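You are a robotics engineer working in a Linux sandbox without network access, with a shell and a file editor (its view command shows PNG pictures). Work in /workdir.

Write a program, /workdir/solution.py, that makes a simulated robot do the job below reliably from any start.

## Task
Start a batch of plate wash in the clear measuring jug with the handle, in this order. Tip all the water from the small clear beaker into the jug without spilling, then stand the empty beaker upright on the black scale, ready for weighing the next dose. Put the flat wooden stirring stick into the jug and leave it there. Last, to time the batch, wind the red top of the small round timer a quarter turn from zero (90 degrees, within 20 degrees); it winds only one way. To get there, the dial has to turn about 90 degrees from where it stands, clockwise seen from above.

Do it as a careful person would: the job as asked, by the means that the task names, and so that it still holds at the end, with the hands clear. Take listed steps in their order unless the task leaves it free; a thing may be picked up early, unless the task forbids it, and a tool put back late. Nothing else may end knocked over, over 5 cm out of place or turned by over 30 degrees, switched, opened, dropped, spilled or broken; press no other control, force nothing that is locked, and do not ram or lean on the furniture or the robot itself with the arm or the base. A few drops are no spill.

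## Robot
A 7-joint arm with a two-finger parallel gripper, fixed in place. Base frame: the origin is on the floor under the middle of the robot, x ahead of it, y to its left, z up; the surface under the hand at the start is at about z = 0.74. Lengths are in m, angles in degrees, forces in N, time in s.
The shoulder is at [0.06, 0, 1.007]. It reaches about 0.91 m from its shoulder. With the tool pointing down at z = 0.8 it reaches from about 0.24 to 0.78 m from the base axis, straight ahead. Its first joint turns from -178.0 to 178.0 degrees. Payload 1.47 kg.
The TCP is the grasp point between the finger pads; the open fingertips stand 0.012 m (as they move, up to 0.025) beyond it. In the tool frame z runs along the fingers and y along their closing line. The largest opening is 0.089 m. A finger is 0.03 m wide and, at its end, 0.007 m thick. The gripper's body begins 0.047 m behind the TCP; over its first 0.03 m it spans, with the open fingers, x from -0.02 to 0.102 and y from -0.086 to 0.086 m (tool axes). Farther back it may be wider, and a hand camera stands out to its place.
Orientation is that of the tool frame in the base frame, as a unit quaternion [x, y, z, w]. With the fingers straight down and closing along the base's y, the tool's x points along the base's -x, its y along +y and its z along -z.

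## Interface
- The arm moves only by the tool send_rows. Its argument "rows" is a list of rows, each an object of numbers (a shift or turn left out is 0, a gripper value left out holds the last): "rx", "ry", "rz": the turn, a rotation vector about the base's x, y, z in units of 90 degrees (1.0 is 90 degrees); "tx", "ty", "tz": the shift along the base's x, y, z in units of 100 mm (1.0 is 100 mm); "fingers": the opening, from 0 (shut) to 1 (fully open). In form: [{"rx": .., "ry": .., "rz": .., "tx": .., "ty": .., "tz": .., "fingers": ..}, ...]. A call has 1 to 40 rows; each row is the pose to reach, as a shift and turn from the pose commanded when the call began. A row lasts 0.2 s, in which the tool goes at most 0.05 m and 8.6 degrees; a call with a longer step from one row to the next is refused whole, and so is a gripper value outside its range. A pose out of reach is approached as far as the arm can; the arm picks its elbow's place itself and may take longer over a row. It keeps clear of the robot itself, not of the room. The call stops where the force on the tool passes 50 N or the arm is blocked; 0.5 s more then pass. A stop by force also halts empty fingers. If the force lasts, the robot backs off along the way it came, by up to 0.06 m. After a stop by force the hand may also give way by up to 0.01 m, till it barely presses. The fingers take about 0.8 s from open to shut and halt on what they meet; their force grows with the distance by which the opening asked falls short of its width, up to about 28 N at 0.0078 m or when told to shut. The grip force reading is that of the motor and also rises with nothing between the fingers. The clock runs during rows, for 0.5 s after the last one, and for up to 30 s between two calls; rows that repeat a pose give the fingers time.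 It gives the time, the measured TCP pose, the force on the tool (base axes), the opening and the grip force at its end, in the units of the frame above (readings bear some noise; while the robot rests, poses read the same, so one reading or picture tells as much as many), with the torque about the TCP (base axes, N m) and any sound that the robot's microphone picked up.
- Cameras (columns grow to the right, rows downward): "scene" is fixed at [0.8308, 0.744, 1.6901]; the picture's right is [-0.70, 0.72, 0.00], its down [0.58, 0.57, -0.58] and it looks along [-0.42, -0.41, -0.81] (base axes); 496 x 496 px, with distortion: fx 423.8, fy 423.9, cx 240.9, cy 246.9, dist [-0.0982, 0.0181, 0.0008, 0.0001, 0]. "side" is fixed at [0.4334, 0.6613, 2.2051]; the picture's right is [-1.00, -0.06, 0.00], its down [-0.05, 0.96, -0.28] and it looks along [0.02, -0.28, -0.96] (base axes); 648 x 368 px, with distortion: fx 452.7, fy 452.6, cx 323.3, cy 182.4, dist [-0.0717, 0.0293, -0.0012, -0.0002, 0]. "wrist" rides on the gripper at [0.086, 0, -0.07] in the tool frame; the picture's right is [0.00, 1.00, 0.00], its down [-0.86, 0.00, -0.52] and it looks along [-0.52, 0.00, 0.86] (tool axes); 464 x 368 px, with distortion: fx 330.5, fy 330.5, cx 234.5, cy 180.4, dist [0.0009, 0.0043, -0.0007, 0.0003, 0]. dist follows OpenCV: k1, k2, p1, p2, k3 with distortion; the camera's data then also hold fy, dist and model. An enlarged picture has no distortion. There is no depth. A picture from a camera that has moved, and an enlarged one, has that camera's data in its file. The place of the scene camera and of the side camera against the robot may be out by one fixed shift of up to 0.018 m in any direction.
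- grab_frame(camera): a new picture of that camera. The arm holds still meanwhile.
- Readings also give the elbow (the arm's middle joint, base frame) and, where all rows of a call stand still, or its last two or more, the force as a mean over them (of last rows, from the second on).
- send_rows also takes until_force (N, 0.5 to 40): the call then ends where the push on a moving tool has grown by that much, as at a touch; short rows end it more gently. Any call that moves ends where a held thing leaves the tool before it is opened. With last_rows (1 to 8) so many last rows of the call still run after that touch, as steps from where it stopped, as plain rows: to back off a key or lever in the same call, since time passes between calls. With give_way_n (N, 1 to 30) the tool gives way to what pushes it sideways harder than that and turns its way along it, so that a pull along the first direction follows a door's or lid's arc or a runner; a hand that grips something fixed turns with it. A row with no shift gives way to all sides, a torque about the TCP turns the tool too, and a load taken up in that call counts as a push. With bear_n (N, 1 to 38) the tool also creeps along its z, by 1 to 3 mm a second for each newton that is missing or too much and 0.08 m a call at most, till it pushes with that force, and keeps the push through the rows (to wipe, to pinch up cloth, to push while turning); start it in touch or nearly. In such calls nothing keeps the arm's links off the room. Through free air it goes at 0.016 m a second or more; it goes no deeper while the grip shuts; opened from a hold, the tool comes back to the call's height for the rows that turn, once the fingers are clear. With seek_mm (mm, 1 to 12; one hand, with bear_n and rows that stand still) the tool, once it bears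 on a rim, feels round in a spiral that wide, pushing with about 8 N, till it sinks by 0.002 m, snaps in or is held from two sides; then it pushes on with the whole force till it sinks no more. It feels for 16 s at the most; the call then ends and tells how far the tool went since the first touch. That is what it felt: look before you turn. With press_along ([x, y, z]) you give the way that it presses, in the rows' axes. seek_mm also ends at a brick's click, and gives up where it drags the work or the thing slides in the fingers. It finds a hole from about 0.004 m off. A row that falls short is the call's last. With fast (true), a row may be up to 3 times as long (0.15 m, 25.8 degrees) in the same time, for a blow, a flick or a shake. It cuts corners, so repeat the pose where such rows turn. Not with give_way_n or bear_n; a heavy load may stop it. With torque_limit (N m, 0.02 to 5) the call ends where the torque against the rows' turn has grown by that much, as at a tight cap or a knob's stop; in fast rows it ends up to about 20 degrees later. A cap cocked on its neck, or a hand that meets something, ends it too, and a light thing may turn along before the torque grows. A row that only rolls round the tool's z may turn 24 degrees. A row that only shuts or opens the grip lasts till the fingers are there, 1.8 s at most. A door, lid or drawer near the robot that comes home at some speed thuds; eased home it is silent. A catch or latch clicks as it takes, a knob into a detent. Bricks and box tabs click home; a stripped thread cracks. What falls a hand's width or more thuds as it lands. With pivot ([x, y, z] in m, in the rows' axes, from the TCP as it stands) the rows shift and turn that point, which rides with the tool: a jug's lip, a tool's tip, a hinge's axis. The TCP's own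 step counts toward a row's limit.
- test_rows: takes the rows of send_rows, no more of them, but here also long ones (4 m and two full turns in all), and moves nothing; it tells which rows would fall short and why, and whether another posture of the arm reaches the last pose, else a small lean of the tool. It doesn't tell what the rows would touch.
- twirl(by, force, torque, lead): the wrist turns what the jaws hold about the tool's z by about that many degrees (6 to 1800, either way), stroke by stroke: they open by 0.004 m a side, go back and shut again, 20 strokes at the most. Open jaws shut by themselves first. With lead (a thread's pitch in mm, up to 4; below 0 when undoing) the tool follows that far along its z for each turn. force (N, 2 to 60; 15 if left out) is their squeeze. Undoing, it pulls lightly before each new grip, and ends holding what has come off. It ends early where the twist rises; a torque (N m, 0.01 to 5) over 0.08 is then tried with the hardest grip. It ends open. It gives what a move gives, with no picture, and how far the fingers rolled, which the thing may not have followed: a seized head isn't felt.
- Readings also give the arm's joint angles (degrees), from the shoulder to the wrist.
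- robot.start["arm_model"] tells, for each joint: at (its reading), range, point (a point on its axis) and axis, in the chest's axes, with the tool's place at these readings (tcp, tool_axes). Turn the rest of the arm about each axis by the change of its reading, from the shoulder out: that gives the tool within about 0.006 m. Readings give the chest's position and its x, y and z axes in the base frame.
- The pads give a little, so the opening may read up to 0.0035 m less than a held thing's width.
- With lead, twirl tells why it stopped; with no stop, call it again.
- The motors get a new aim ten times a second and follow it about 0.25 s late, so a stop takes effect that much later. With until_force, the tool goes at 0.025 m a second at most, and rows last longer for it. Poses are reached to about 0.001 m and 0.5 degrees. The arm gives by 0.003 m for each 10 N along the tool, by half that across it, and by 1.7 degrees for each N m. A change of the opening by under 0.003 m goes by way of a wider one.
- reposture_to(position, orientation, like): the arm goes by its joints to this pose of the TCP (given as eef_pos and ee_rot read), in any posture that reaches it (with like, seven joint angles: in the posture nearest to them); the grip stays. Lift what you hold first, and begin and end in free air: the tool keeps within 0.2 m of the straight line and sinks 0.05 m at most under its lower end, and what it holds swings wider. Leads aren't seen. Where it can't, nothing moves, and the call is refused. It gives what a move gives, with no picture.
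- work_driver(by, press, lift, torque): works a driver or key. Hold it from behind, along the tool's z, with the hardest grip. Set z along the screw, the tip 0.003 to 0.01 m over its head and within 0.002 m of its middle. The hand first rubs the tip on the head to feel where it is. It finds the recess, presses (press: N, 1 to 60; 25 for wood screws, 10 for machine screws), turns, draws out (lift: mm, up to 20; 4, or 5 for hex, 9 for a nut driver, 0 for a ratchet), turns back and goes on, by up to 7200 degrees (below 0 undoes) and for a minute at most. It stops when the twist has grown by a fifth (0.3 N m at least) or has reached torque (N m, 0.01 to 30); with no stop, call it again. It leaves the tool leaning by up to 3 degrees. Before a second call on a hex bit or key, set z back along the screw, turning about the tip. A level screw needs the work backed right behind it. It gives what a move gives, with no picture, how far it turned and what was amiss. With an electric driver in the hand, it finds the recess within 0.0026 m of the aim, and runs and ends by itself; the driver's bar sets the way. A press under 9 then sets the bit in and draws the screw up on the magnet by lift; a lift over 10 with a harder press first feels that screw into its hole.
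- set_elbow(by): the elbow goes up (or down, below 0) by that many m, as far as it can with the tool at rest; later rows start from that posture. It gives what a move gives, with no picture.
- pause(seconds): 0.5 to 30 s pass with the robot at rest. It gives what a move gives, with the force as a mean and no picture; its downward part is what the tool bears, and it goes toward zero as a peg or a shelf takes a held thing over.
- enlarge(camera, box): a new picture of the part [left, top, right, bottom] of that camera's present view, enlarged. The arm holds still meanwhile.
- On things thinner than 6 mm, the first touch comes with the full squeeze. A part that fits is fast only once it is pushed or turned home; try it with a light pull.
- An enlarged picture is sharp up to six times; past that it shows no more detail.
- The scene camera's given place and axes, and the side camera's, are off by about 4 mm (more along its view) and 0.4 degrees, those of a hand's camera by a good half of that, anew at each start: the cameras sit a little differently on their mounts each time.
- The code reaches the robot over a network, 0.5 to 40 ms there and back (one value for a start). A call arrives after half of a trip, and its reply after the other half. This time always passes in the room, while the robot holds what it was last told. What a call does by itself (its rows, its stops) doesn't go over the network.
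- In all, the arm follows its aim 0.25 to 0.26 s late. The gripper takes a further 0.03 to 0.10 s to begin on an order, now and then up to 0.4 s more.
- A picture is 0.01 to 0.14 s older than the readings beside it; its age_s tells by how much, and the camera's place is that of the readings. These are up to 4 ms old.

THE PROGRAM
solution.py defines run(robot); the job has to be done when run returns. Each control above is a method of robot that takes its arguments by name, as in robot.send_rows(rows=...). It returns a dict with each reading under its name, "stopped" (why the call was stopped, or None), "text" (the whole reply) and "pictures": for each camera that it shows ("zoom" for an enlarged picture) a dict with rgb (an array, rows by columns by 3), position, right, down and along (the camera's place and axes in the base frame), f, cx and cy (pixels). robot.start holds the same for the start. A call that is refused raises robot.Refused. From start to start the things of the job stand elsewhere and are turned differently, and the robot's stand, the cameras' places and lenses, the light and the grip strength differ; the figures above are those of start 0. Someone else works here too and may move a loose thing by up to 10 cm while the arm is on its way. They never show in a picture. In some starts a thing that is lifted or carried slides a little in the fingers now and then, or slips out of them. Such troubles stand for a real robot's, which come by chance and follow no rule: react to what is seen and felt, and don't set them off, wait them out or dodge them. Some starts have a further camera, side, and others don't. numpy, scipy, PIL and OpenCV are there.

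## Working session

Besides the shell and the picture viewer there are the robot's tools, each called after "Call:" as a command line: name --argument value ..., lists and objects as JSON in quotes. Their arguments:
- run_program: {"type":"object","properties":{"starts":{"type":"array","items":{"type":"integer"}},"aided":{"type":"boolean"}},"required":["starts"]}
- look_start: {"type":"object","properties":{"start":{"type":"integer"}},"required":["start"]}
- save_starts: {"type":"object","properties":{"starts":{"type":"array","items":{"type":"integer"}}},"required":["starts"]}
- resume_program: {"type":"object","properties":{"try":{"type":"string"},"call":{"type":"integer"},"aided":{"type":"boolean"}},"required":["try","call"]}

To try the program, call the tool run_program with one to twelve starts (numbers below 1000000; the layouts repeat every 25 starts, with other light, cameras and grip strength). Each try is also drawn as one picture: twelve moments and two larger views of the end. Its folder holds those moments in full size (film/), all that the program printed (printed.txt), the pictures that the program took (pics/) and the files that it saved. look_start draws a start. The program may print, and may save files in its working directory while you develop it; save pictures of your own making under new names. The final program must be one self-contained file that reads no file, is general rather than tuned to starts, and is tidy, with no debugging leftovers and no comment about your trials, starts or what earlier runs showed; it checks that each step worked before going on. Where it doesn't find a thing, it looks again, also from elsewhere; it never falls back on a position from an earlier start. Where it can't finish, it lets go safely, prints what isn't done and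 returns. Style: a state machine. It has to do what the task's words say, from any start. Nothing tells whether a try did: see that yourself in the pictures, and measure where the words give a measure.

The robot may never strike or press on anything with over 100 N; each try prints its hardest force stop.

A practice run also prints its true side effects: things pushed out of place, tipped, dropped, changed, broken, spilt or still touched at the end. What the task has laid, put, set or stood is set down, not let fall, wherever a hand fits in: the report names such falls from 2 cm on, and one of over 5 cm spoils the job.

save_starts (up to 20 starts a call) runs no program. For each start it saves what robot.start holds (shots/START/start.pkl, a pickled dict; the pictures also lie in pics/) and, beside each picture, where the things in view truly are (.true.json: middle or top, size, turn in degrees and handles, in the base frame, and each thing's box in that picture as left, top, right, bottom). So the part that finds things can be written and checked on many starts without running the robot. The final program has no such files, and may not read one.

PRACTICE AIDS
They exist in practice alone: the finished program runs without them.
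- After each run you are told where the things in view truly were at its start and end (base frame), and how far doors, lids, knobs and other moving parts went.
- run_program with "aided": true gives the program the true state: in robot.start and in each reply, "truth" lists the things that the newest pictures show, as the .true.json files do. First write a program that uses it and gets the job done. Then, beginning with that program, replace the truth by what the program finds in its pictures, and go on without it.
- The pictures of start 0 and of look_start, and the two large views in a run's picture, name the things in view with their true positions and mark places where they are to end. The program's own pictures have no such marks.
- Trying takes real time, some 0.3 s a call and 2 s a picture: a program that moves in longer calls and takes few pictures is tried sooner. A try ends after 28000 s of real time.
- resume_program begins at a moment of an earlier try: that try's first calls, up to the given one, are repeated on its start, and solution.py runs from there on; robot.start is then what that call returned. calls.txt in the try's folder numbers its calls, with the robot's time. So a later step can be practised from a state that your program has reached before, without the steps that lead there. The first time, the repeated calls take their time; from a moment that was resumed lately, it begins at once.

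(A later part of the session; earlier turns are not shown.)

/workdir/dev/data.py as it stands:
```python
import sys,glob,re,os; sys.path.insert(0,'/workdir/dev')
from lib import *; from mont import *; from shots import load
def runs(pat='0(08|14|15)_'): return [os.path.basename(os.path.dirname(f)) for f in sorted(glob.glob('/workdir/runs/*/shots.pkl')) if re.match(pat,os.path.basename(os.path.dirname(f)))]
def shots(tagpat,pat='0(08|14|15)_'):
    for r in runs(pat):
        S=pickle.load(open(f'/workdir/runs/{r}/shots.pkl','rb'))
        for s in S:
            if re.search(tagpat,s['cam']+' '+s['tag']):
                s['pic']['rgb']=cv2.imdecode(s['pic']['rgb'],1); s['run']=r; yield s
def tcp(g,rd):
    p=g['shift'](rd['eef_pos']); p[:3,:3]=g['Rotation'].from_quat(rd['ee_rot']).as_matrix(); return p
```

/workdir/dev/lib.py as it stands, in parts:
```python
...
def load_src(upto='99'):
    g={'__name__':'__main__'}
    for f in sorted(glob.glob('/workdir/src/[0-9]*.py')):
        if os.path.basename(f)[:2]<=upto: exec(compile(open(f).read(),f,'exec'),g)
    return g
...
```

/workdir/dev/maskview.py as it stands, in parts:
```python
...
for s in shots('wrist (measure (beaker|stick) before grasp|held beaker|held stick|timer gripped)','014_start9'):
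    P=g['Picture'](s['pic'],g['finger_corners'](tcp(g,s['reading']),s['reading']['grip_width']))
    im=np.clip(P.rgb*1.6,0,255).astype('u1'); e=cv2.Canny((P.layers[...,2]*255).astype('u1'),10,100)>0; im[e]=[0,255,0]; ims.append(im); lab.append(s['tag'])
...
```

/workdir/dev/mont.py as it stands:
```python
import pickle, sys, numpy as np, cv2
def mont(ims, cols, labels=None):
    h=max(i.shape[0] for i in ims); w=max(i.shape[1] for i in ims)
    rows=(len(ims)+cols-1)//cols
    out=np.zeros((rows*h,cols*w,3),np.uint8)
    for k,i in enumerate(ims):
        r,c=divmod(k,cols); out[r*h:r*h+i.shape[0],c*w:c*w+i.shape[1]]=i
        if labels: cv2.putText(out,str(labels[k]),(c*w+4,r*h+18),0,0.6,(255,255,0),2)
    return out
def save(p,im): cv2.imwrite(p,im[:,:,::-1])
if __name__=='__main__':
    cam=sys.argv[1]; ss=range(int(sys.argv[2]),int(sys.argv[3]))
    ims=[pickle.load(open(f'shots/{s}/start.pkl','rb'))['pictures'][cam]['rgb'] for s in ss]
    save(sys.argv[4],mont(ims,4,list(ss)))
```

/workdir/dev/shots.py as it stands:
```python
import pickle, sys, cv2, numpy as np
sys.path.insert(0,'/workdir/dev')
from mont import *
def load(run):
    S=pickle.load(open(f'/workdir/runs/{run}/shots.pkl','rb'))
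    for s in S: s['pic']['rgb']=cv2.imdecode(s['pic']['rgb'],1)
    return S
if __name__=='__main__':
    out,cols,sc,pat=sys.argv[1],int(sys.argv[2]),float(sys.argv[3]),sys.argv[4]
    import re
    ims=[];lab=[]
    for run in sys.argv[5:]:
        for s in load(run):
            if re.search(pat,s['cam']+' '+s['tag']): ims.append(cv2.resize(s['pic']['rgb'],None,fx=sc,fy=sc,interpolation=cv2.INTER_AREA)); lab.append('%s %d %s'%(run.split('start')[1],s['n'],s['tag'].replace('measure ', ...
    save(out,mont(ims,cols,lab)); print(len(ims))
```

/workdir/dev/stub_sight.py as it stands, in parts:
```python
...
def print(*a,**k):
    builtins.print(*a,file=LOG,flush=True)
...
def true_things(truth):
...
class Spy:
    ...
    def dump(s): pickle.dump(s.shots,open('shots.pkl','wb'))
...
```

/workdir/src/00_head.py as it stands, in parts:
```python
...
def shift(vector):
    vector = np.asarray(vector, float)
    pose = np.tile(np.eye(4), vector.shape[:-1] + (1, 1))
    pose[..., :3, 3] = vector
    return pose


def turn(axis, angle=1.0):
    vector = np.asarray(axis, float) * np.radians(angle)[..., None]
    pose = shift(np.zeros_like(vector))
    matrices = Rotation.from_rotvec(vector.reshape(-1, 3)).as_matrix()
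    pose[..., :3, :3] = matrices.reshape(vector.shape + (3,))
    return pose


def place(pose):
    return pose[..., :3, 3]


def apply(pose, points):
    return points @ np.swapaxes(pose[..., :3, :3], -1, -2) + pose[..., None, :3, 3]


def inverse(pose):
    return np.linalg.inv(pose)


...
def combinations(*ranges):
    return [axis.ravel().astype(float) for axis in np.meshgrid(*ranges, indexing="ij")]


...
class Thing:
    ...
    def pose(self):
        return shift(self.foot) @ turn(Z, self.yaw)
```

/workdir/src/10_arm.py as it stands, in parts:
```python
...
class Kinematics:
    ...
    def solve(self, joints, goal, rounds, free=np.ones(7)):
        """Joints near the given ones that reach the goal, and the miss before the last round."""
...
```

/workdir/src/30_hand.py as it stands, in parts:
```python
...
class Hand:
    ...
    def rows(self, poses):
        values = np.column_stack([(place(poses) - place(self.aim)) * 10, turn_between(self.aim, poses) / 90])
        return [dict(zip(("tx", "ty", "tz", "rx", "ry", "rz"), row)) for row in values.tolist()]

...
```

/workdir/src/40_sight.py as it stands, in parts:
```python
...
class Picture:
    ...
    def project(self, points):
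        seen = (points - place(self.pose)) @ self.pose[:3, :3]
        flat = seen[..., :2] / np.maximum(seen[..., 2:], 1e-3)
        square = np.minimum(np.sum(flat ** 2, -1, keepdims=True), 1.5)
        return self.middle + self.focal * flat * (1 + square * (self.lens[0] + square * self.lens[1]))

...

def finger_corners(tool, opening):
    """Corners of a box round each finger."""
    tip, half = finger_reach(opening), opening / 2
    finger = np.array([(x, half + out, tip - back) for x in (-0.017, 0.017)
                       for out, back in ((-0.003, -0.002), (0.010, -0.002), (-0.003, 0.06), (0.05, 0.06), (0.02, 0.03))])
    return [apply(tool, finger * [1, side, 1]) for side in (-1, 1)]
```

View /workdir/dev/m.png

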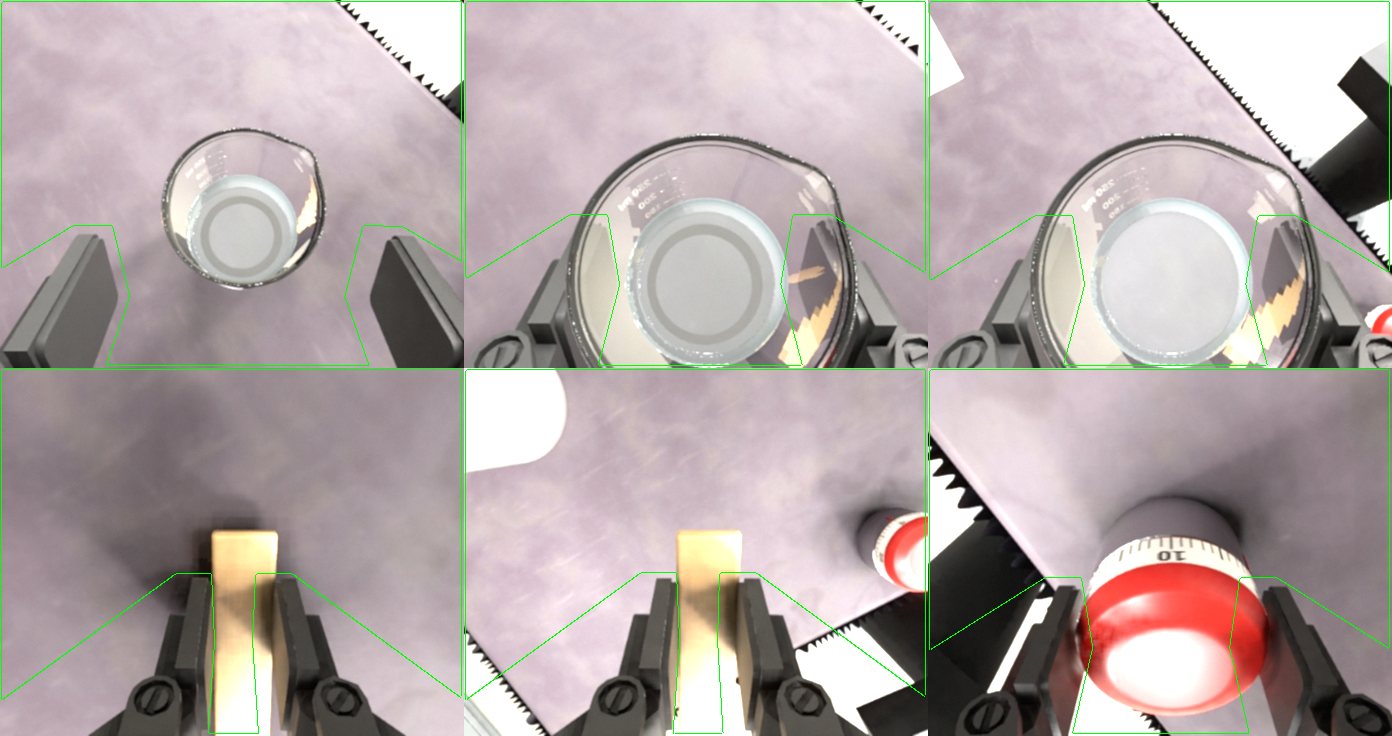

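```bash
cd /workdir/dev && cat > t_close.py <<'E'
from data import *
g=load_src(); 
for a in sys.argv[3:]: exec(a,g)
norm=g['norm']; rows={}
rng=np.random.default_rng(0)
for s in shots(sys.argv[1],sys.argv[2]):
    name=[n for n in g['SHAPES'] if n in s['tag']][0]
    T=true_things(g,s['truth'].values())[name]
    if name=='beaker' and abs(T.foot[2]-.74)>.004 and abs(T.foot[2]-.758)>.004: continue
    P=g['Picture'](s['pic'],g['finger_corners'](tcp(g,s['reading']),s['reading']['grip_width']))
    t0=time.time(); F=g['search'](P,name,T.foot+np.r_[rng.normal(0,.01,2),0],.12,3); dt=time.time()-t0
    d=[norm(p[:3,3]-T.foot) for _,p in F]; good=[i for i in range(len(F)) if d[i]<.012]; bad=[F[i][0] for i in range(len(F)) if d[i]>=.012]
    if good:
        sc,p=F[good[0]]; dy=g['wrap'](np.degrees(np.arctan2(p[1,0],p[0,0]))-T.yaw)
        if name=='stick': dy=(dy+90)%180-90
        e=(p[:3,3]-T.foot)
    else: sc,dy,e=-1,0,np.zeros(3)
    key=s['tag']+(' up' if T.foot[2]>.75 else '')
    rows.setdefault(key,[]).append((sc,max(bad,default=-1),norm(e)*1000,0 if name=='timer' else dy,dt,s['run'][1:].replace('_start','/')+':%d'%s['n']))
for k,R in rows.items():
    A=np.array([r[:5] for r in R]); print('%-32s n%3d true min %.2f med %.2f | false max %.2f med %.2f | margin %.2f | err med %.1f max %.1f | yaw med %.0f max %.0f | %.2fs'%(k,len(R),A[:,0].min(),np.median(A[:,0]),A[:,1].max(),np.median(A[:,1]),(A[:,0]-A[:,1]).min(),np.median(A[:,2]),A[:,2].max(),np.median(abs(A[:,3])),abs(A[:,3]).max(),A[:,4].mean()),[R[i][5] for i in np.argsort(A[:,0]-A[:,1])[:3]])
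E
export OPENBLAS_NUM_THREADS=1; python3 t_close.py 'wrist (measure|at grasp)' '0(08|14|15)_'
```

```text
measure timer view               n 45 true min 0.46 med 0.54 | false max 0.03 med 0.00 | margin 0.46 | err med 2.3 max 4.7 | yaw med 0 max 0 | 0.04s ['14/5:89', '08/1:86', '08/5:3']
measure scale view               n 30 true min 0.15 med 0.34 | false max 0.28 med 0.18 | margin 0.07 | err med 3.1 max 6.5 | yaw med 0 max 0 | 2.29s ['15/40:12', '14/8:5', '08/1:5']
measure jug view                 n 59 true min -1.00 med 0.20 | false max -0.02 med -0.06 | margin -0.96 | err med 2.6 max 9.8 | yaw med 1 max 140 | 1.08s ['14/7:87', '08/1:83', '08/0:82']
measure stick view               n 48 true min 0.49 med 0.58 | false max 0.41 med 0.12 | margin 0.15 | err med 2.2 max 6.7 | yaw med 0 max 1 | 1.12s ['14/7:54', '14/17:53', '14/3:52']
measure beaker view              n 30 true min 0.17 med 0.23 | false max 0.03 med -0.02 | margin 0.15 | err med 2.3 max 5.9 | yaw med 3 max 157 | 0.53s ['14/9:10', '14/11:10', '15/44:14']
measure beaker before near       n 18 true min 0.18 med 0.21 | false max 0.05 med 0.01 | margin 0.14 | err med 2.2 max 5.3 | yaw med 5 max 180 | 0.52s ['14/12:14', '14/19:13', '14/8:14']
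measure beaker before grasp      n 18 true min 0.15 med 0.22 | false max 0.10 med 0.02 | margin 0.08 | err med 2.9 max 5.3 | yaw med 2 max 153 | 0.53s ['14/10:14', '08/5:15', '14/5:16']
at grasp beaker                  n 18 true min 0.09 med 0.12 | false max 0.04 med 0.01 | margin 0.07 | err med 2.9 max 6.5 | yaw med 2 max 179 | 0.53s ['08/1:18', '14/12:18', '14/19:17']
measure jug holding              n 16 true min -1.00 med 0.03 | false max 0.03 med 0.01 | margin -1.01 | err med 4.6 max 11.2 | yaw med 17 max 173 | 1.06s ['14/9:23', '14/17:24', '14/12:25']
measure scale holding            n 15 true min -1.00 med -0.00 | false max 0.03 med 0.00 | margin -1.03 | err med 4.3 max 11.3 | yaw med 0 max 178 | 2.07s ['14/2:37', '14/8:38', '08/2:36']
measure beaker away up           n 15 true min -1.00 med 0.08 | false max 0.06 med 0.01 | margin -1.06 | err med 2.2 max 6.1 | yaw med 25 max 101 | 0.52s ['14/8:46', '14/2:45', '14/17:45']
measure beaker view up           n 15 true min 0.08 med 0.17 | false max -0.01 med -0.03 | margin 0.11 | err med 3.2 max 6.4 | yaw med 8 max 117 | 0.51s ['14/6:47', '14/7:49', '14/17:48']
measure stick before near        n 18 true min 0.27 med 0.59 | false max 0.42 med 0.11 | margin 0.19 | err med 2.1 max 5.4 | yaw med 0 max 0 | 1.13s ['14/7:57', '08/0:54', '14/10:55']
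measure stick before grasp       n 18 true min 0.28 med 0.48 | false max 0.45 med 0.01 | margin -0.01 | err med 2.0 max 4.2 | yaw med 0 max 0 | 1.15s ['14/19:58', '14/17:58', '14/7:59']
at grasp stick                   n 18 true min -1.00 med 0.29 | false max 0.26 med 0.21 | margin -1.13 | err med 2.0 max 5.0 | yaw med 0 max 2 | 1.10s ['14/8:61', '14/10:59', '14/19:60']
measure timer before near        n 15 true min 0.42 med 0.51 | false max 0.00 med 0.00 | margin 0.42 | err med 2.6 max 4.4 | yaw med 0 max 0 | 0.03s ['08/1:88', '14/8:91', '14/5:91']
measure timer before grasp       n 15 true min 0.19 med 0.33 | false max 0.03 med 0.00 | margin 0.19 | err med 2.8 max 5.0 | yaw med 0 max 0 | 0.03s ['14/10:89', '08/0:90', '14/8:93']
at grasp timer                   n 15 true min 0.10 med 0.16 | false max 0.01 med 0.00 | margin 0.10 | err med 4.7 max 11.5 | yaw med 0 max 0 | 0.04s ['14/10:91', '14/12:94', '14/6:92']
```

```bash
cd /workdir/dev && cat > fing.py <<'E'
from data import *
g=load_src(); ims=[]
tip=g['finger_reach'](.089); print(tip)
for r in ['015_start25','015_start38','015_start41']:
    S=[s for s in load(r) if s['cam']=='wrist']
    m=np.mean([s['pic']['rgb'] for s in S],0); s=S[1]; P=g['Picture'](s['pic']); T=tcp(g,s['reading']); h=s['reading']['grip_width']/2
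    print(h,np.round(np.linalg.inv(T)@P.pose,4))
    im=cv2.resize(np.clip(m*2,0,255).astype('u1'),None,fx=4,fy=4,interpolation=cv2.INTER_CUBIC)
    for side in(-1,1):
        pts=np.array([(.015,h+.007,tip-.02),(.015,h+.007,tip),(.015,h,tip),(-.015,h,tip),(-.015,h,tip-.03)])*[1,side,1]
        uv=(P.project(g['apply'](T,pts))+.5)*4-.5
        cv2.polylines(im,[uv.round().astype('i4')],False,(0,255,0),1)
    ims.append(im[860:])
save('/workdir/dev/m.png',mont(ims,1,None))
E
OPENBLAS_NUM_THREADS=1 python3 fing.py
```

```text
0.01200892762258994
0.04435 [[ 5.000e-04 -8.569e-01 -5.155e-01  8.640e-02]
 [ 1.000e+00  3.000e-04  8.000e-04 -3.000e-04]
 [-5.000e-04 -5.154e-01  8.570e-01 -7.030e-02]
 [ 0.000e+00  0.000e+00  0.000e+00  1.000e+00]]
0.04435 [[ 7.000e-04 -8.575e-01 -5.143e-01  8.530e-02]
 [ 1.000e+00 -1.000e-04  1.700e-03 -4.000e-04]
 [-1.500e-03 -5.143e-01  8.576e-01 -7.080e-02]
 [ 0.000e+00  0.000e+00  0.000e+00  1.000e+00]]
0.04445 [[ 2.400e-03 -8.564e-01 -5.164e-01  8.560e-02]
 [ 1.000e+00  1.800e-03  1.400e-03  3.000e-04]
 [-2.000e-04 -5.164e-01  8.564e-01 -7.030e-02]
 [ 0.000e+00  0.000e+00  0.000e+00  1.000e+00]]
```

View /workdir/dev/m.png

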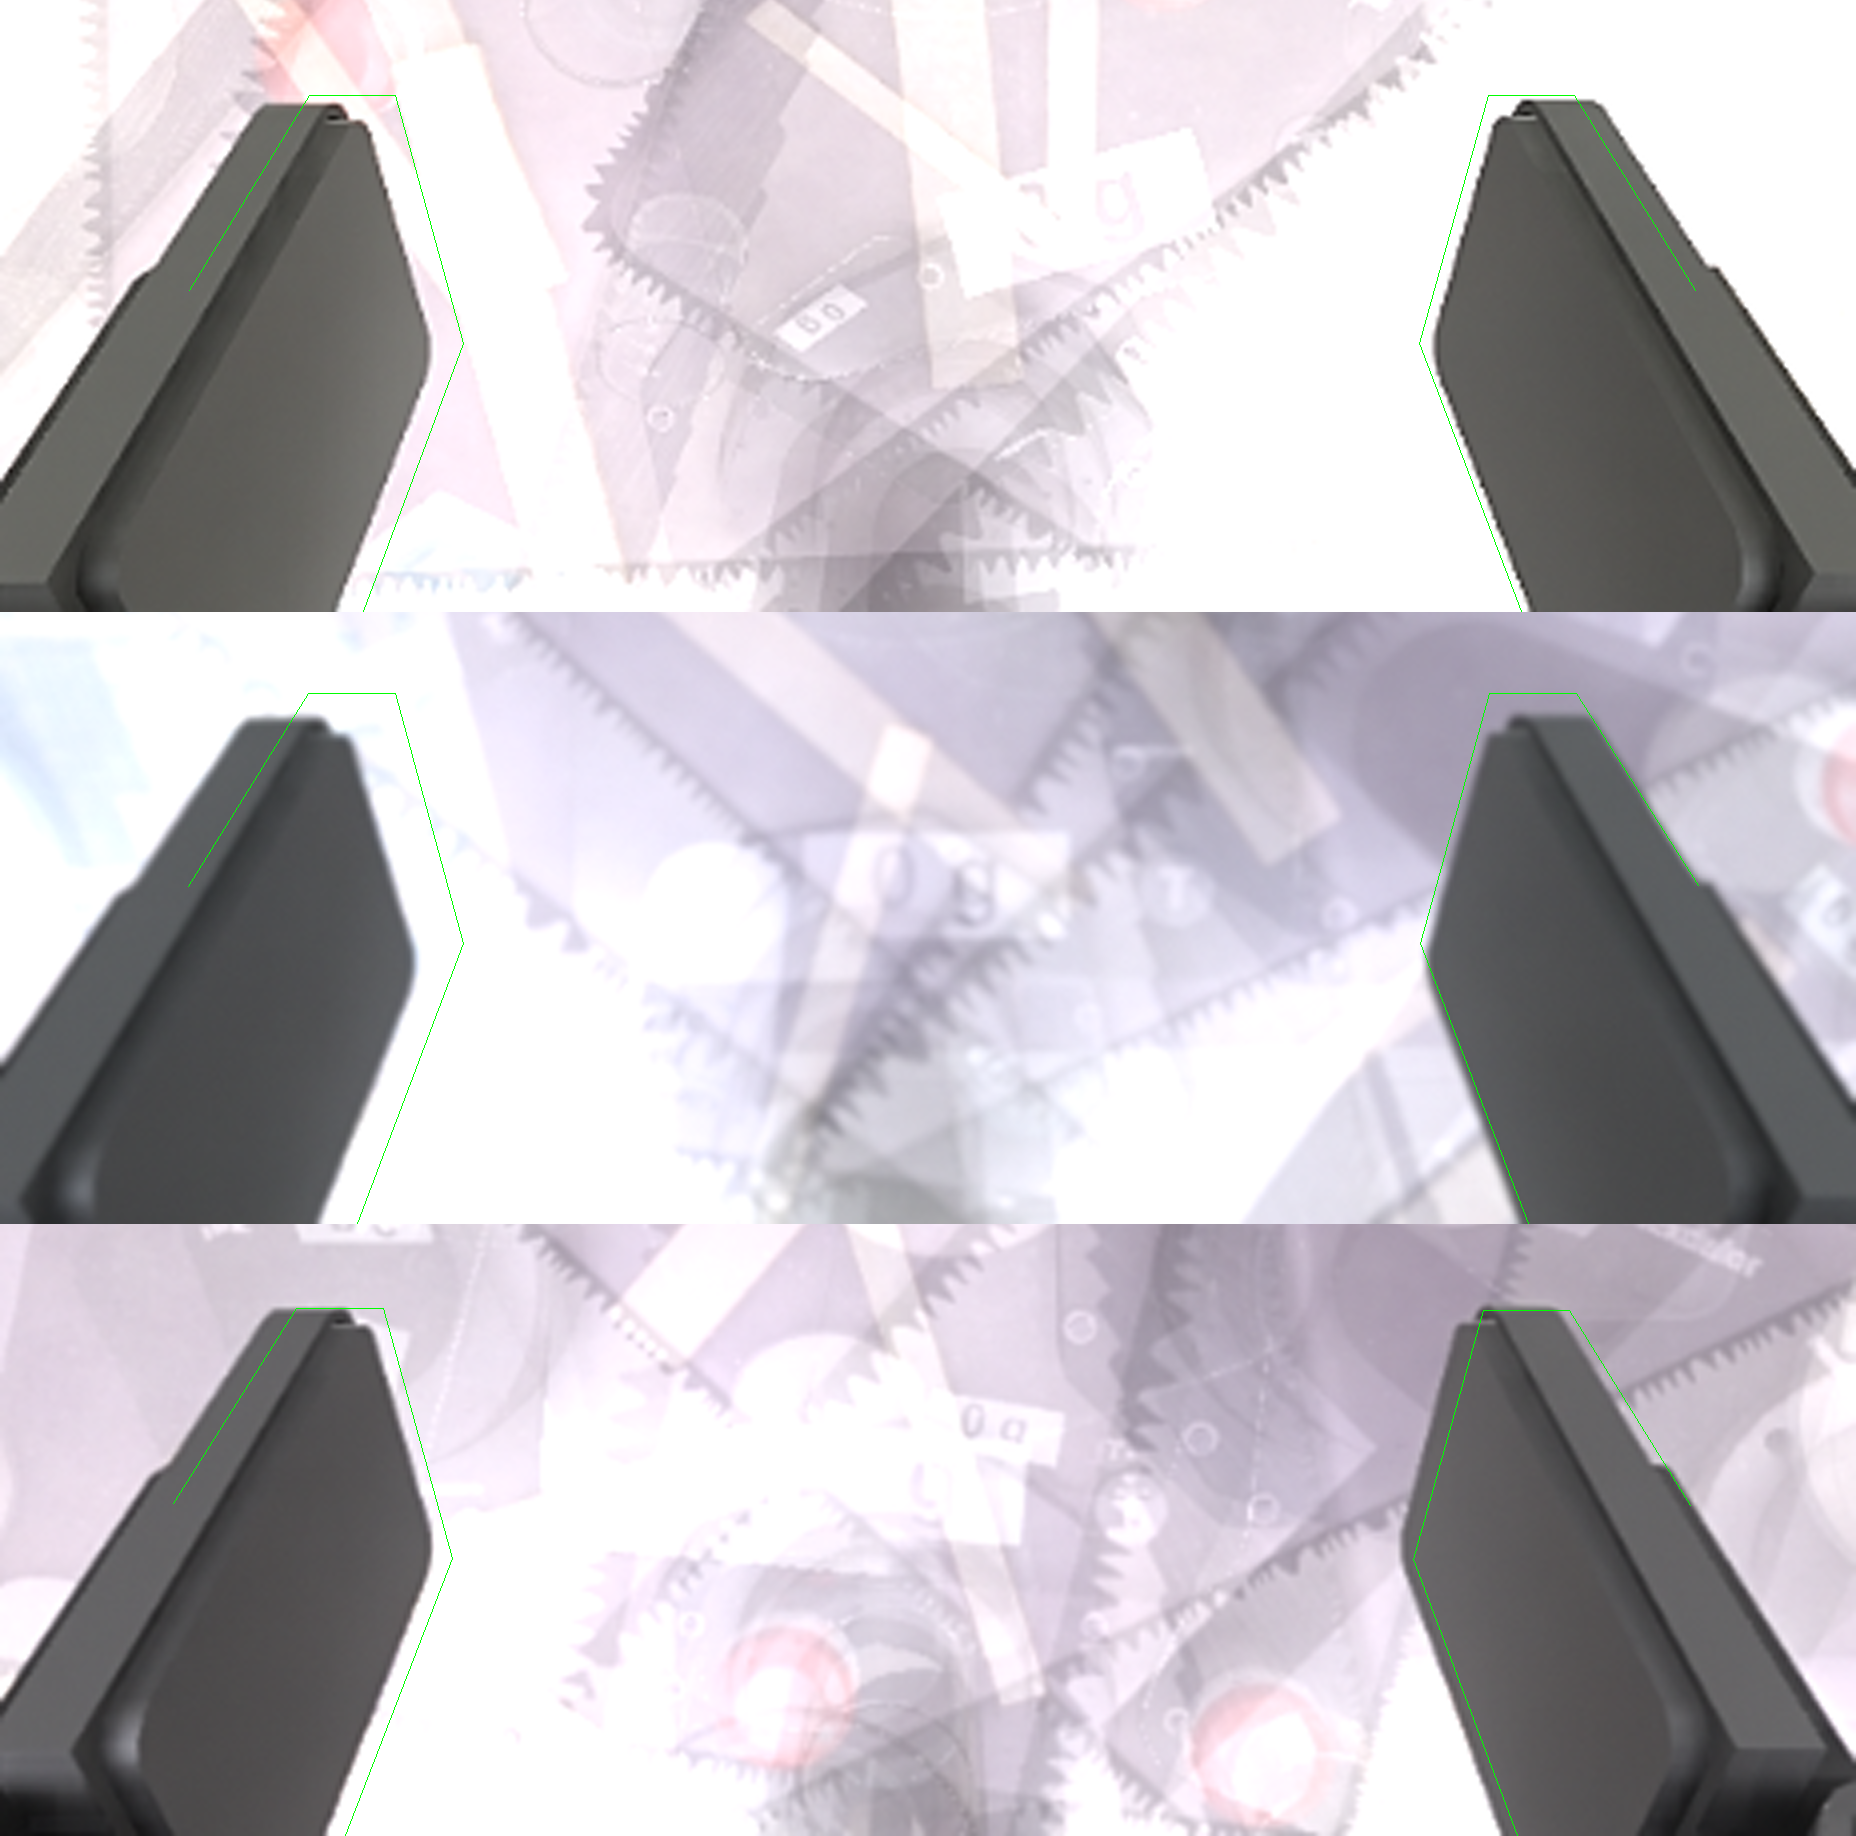

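```bash
cd /workdir/dev && cat > calib.py <<'E'
from data import *
from scipy.optimize import minimize
from scipy.ndimage import map_coordinates, gaussian_filter
g=load_src(); globals().update({k:g[k] for k in 'shift turn apply inverse norm X Y Z place'.split()})
CAM=shift([.086,0,-.07])@turn(Y,-31.0)@turn(Z,90.)
print(CAM.round(3))
D={}
rel=[]
for r in runs():
    S=[s for s in load(r) if s['cam']=='wrist']
    O=[s for s in S if s['reading']['grip_width']>.0882 and ('view' in s['tag'] or 'survey' in s['tag'] or 'start' in s['tag'])]
    m=np.mean([s['pic']['rgb'] for s in O],0); P=g['Picture'](dict(O[0]['pic'],rgb=m))
    rel+=[inverse(tcp(g,s['reading']))@g['Picture'](s['pic']).pose for s in O]
    P.pose=CAM; L=gaussian_filter(P.layers[...,0],.8)
    A=[];b=[]
    for s in S:
        mm=re.match('measure (timer|beaker|stick) (view|before near|before grasp)',s['tag'])
        if not mm: continue
        name=mm[1]; T=true_things(g,s['truth'].values())[name]
        if T.foot[2]>.75 or(name=='timer' and 'grasp' in s['tag']): continue
        Q=g['Picture'](s['pic'],g['finger_corners'](tcp(g,s['reading']),s['reading']['grip_width']))
        yw=np.array([0.]); fr=T.pose
        sc,p=g['peaks'](g['scan'](Q,g['SHAPES'][name],fr,.009,yw,.001),fr,yw,.001,1)[0]
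        ray=T.foot+g['SHAPES'][name][0].height*Z-place(Q.pose); M=(np.eye(3)-np.outer(ray/ray[2],Z))[:2]@Q.pose[:3,:3]
        A.append(M); b.append((T.foot-place(p))[:2])
    A=np.vstack(A); b=np.concatenate(b); t=np.linalg.solve(A.T@A+.1*np.eye(3),A.T@b)
    D[r]=(P,L,t,A,b); print(r,len(b)//2,(t*1000).round(1),'rms before %.1f after %.1f'%(1000*b.std(),1000*(A@t-b).std()))
print(np.mean(rel,0).round(4),np.std(rel,0).round(4))
pickle.dump({r:(d[1],d[2],d[3],d[4],d[0].focal,d[0].middle) for r,d in D.items()},open('calib.pkl','wb'))
E
OPENBLAS_NUM_THREADS=1 python3 calib.py
```

```text
[[ 0.    -0.857 -0.515  0.086]
 [ 1.     0.     0.     0.   ]
 [ 0.    -0.515  0.857 -0.07 ]
 [ 0.     0.     0.     1.   ]]
008_start0 10 [-1.  -0.8  0. ] rms before 1.2 after 1.1
008_start1 10 [-0.9 -2.8 -1.8] rms before 1.6 after 0.8
008_start2 19 [-1.1  0.7  0.1] rms before 1.1 after 0.6
008_start3 5 [-2.4  2.2 -1.7] rms before 2.4 after 0.9
008_start5 5 [-0.8  0.8 -3.2] rms before 0.9 after 0.6
008_start6 5 [-0.5  3.4 -0.1] rms before 1.9 after 0.7
014_start10 10 [ 0.4 -0.  -0.2] rms before 1.1 after 1.1
014_start11 10 [1.6 2.7 0.3] rms before 2.3 after 0.7
014_start12 10 [-3.   0.1 -2.9] rms before 1.7 after 0.8
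014_start17 10 [ 0.1 -0.1 -1.3] rms before 1.0 after 1.0
014_start19 10 [-0.3  0.2 -0.7] rms before 0.8 after 0.8
014_start2 10 [-1.5  0.8 -0.2] rms before 1.5 after 0.8
014_start3 10 [-2.2  2.   1.1] rms before 2.3 after 0.8
014_start5 10 [-0.8  0.   0.8] rms before 0.9 after 0.7
014_start6 10 [-1.1  3.1  0.3] rms before 2.4 after 0.5
014_start7 10 [-1.2  1.6  1. ] rms before 1.7 after 1.1
014_start8 10 [1.7 0.1 1.1] rms before 1.3 after 0.6
014_start9 10 [-4.3  2.1  0.4] rms before 3.4 after 0.9
015_start25 3 [ 2.  -0.4 -0.3] rms before 1.8 after 1.0
015_start29 3 [ 0.2 -1.5 -0.4] rms before 1.1 after 0.3
015_start33 3 [ 2.3 -2.  -0.4] rms before 2.2 after 0.6
015_start35 3 [ 1.5  0.2 -0.7] rms before 1.1 after 0.7
015_start38 3 [ 1.9  0.8 -0.8] rms before 1.2 after 1.0
015_start39 3 [ 1.5 -0.7  0.7] rms before 1.4 after 0.7
015_start40 3 [ 0.8 -1.2  0.1] rms before 1.4 after 0.9
015_start41 3 [ 2.4  0.9 -0.4] rms before 2.0 after 0.7
015_start43 3 [3.  4.1 0.1] rms before 3.5 after 0.9
015_start44 3 [2.1 0.  0.2] rms before 1.3 after 0.5
015_start45 3 [ 0.9  1.  -0. ] rms before 0.8 after 0.1
015_start49 3 [-0.2 -1.9 -0.8] rms before 1.1 after 0.6
[[ 3.00e-04 -8.56e-01 -5.17e-01  8.59e-02]
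 [ 1.00e+00  4.00e-04 -0.00e+00  0.00e+00]
 [ 2.00e-04 -5.17e-01  8.56e-01 -7.04e-02]
 [ 0.00e+00  0.00e+00  0.00e+00  1.00e+00]] [[0.001  0.0006 0.0011 0.0004]
 [0.     0.0011 0.0011 0.0003]
 [0.0012 0.001  0.0006 0.0003]
 [0.     0.     0.     0.    ]]
```

```bash
cd /workdir/dev && cat > calib2.py <<'E'
from data import *
from scipy.optimize import minimize
from scipy.ndimage import map_coordinates
g=load_src(); globals().update({k:g[k] for k in 'shift turn apply inverse norm X Y Z place combinations'.split()})
CAM=shift([.086,0,-.0704])@turn(Y,-31.13)@turn(Z,90.)
D=pickle.load(open('calib.pkl','rb'))
def segs(p):
    a,b,c,d,e,f,h=np.array(p)/1000
    return np.array([[(.015,a,c-.018),(.015,b,c-.002)],[(.015,b-.001,c),(.015,b-.005,c)],[(.012,.0445,d),(-.011,.0445,e)],[(f,.0445,.007),(h,.0445,-.012)]])
def score(L,focal,mid,S,T):
    pts=S[:,None,0]+np.linspace(0,1,8)[:,None]*(S[:,1]-S[:,0])[:,None]; pts=np.stack([pts,pts*[1,-1,1]])
    pts=apply(inverse(CAM),pts); out=np.cross(pts,np.gradient(pts,axis=2)); out/=norm(out)[...,None]; out[1]*=-1
    def val(P):
        P=P[None]-T[:,None,None,None]; uv=mid+focal*P[...,:2]/P[...,2:]
        return map_coordinates(L,[uv[...,1],uv[...,0]],order=1,mode='nearest').mean((1,2,3))
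    return val(pts+.0004*out)-val(pts-.0004*out)
p=np.array([54.5,54.,12.,11.,11.,-15,-15.]); T={}
G=np.column_stack(combinations(*[np.arange(-6,6.1,1)]*3))/1000
print([score(d[0],d[4],d[5],segs(p),G).max().round(2) for d in D.values()][:5],[score(d[0],d[4],d[5],segs(p),G).min().round(2) for d in D.values()][:5])
sg=1 if score(*[list(D.values())[0][i] for i in(0,4,5)],segs(p),G).max()>-score(*[list(D.values())[0][i] for i in(0,4,5)],segs(p),G).min() else -1; print(sg)
for it in range(4):
    for r,(L,t,A,b,fo,mi) in D.items():
        t0=G[np.argmax(sg*score(L,fo,mi,segs(p),G))]
        T[r]=minimize(lambda t:-sg*score(L,fo,mi,segs(p),t[None]/1000)[0],t0*1000,method='Powell').x/1000
    AA=np.vstack([d[2] for d in D.values()]); res=np.concatenate([d[3]-d[2]@T[r] for r,d in D.items()]); bias=np.linalg.lstsq(AA,res,rcond=None)[0]
    print('mean',(np.mean(list(T.values()),0)*1000).round(2),'sd',(np.std(list(T.values()),0)*1000).round(2),'bias',(bias*1000).round(2),'rms',1000*res.std(),'was',1000*np.concatenate([d[3] for d in D.values()]).std())
    dz=-np.mean(list(T.values()),0)[2]; off=np.array([0,bias[1],(dz+bias[2])/2])
    o=minimize(lambda p:-np.mean([sg*score(d[0],d[4],d[5],segs(p),(T[r]+off)[None])[0] for r,d in D.items()]),p,method='Nelder-Mead',options=dict(initial_simplex=np.vstack([p,p+np.eye(7)*.7]),xatol=.02,fatol=1e-4)); p=o.x; print(p.round(1),o.fun)
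for r,d in D.items(): print(r,(d[1]*1000).round(1),(T[r]*1000).round(1),(sg*score(d[0],d[4],d[5],segs(p),T[r][None])).round(2))
E
OPENBLAS_NUM_THREADS=1 python3 calib2.py
```

```text
[np.float32(0.28), np.float32(0.3), np.float32(0.22), np.float32(0.25), np.float32(0.24)] [np.float32(-0.01), np.float32(-0.01), np.float32(-0.01), np.float32(-0.02), np.float32(-0.02)]
1
mean [-0.07 -0.04  0.55] sd [1.47 1.63 2.71] bias [-0.15  0.39 -0.94] rms 1.2620788480924856 was 1.9326860048155858
[ 53.   52.4  11.1  10.4  10.3 -13.9 -14.1] -0.37687447667121887
mean [-0.04  0.51  0.71] sd [1.36 1.45 2.22] bias [-0.15 -0.11 -0.98] rms 1.075950014295299 was 1.9326860048155858
[ 53.3  52.7  11.    9.9   9.7 -13.2 -13.3] -0.4708665609359741
mean [-0.03  0.39 -0.11] sd [1.37 1.45 2.24] bias [-0.15  0.02 -0.19] rms 1.081119320530046 was 1.9326860048155858
[ 53.3  52.7  11.    9.8   9.7 -13.2 -13.2] -0.4714921712875366
mean [-0.03  0.41 -0.14] sd [1.37 1.45 2.23] bias [-0.15  0.   -0.16] rms 1.079066965716999 was 1.9326860048155858
[ 53.3  52.7  11.    9.8   9.7 -13.2 -13.2] -0.4715152084827423
008_start0 [-1.  -0.8  0. ] [-0.6 -1.2  2.3] [0.48]
008_start1 [-0.9 -2.8 -1.8] [ 0.2 -3.1  0. ] [0.5]
008_start2 [-1.1  0.7  0.1] [-1.5  1.3  0.3] [0.43]
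008_start3 [-2.4  2.2 -1.7] [-1.7  2.5  1.1] [0.45]
008_start5 [-0.8  0.8 -3.2] [-0.7 -0.6 -2. ] [0.43]
008_start6 [-0.5  3.4 -0.1] [-0.6  2.5 -0.7] [0.47]
014_start10 [ 0.4 -0.  -0.2] [1.  0.4 4.5] [0.5]
014_start11 [1.6 2.7 0.3] [ 2.4  2.4 -3.2] [0.46]
014_start12 [-3.   0.1 -2.9] [-2.5  1.1 -4.6] [0.43]
014_start17 [ 0.1 -0.1 -1.3] [-0.2 -0.1 -3.6] [0.42]
014_start19 [-0.3  0.2 -0.7] [ 0.   0.4 -2.3] [0.4]
014_start2 [-1.5  0.8 -0.2] [-1.5  1.3  0.4] [0.44]
014_start3 [-2.2  2.   1.1] [-1.7  2.5  1. ] [0.43]
014_start5 [-0.8  0.   0.8] [-0.7 -0.7 -2.3] [0.42]
014_start6 [-1.1  3.1  0.3] [-0.6  2.5 -0.8] [0.46]
014_start7 [-1.2  1.6  1. ] [-1.2  0.9  1.7] [0.44]
014_start8 [1.7 0.1 1.1] [ 1.9 -0.  -0.5] [0.48]
014_start9 [-4.3  2.1  0.4] [-3.1  1.6  2.3] [0.43]
015_start25 [ 2.  -0.4 -0.3] [ 0.7 -0.1  1.6] [0.65]
015_start29 [ 0.2 -1.5 -0.4] [-0.7 -1.4 -2.3] [0.5]
015_start33 [ 2.3 -2.  -0.4] [ 1.  -1.   1.5] [0.46]
015_start35 [ 1.5  0.2 -0.7] [1.8 0.  1.9] [0.56]
015_start38 [ 1.9  0.8 -0.8] [ 1.6 -0.3  2.6] [0.46]
015_start39 [ 1.5 -0.7  0.7] [-0.4 -0.1  2.6] [0.57]
015_start40 [ 0.8 -1.2  0.1] [ 1.1 -0.6 -0.8] [0.51]
015_start41 [ 2.4  0.9 -0.4] [ 2.1  0.4 -2.5] [0.46]
015_start43 [3.  4.1 0.1] [ 1.3  3.  -0.9] [0.51]
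015_start44 [2.1 0.  0.2] [ 0.8  0.4 -3.9] [0.43]
015_start45 [ 0.9  1.  -0. ] [0.8 0.7 0.3] [0.53]
015_start49 [-0.2 -1.9 -0.8] [-0.  -2.1  2. ] [0.46]
```

```bash
cd /workdir && export OPENBLAS_NUM_THREADS=1 && python3 dev/shots.py dev/m.png 5 0.85 'scale holding|over scale|beaker away|beaker view' 014_start2 014_start8 014_start17 014_start6
```

```text
20
```

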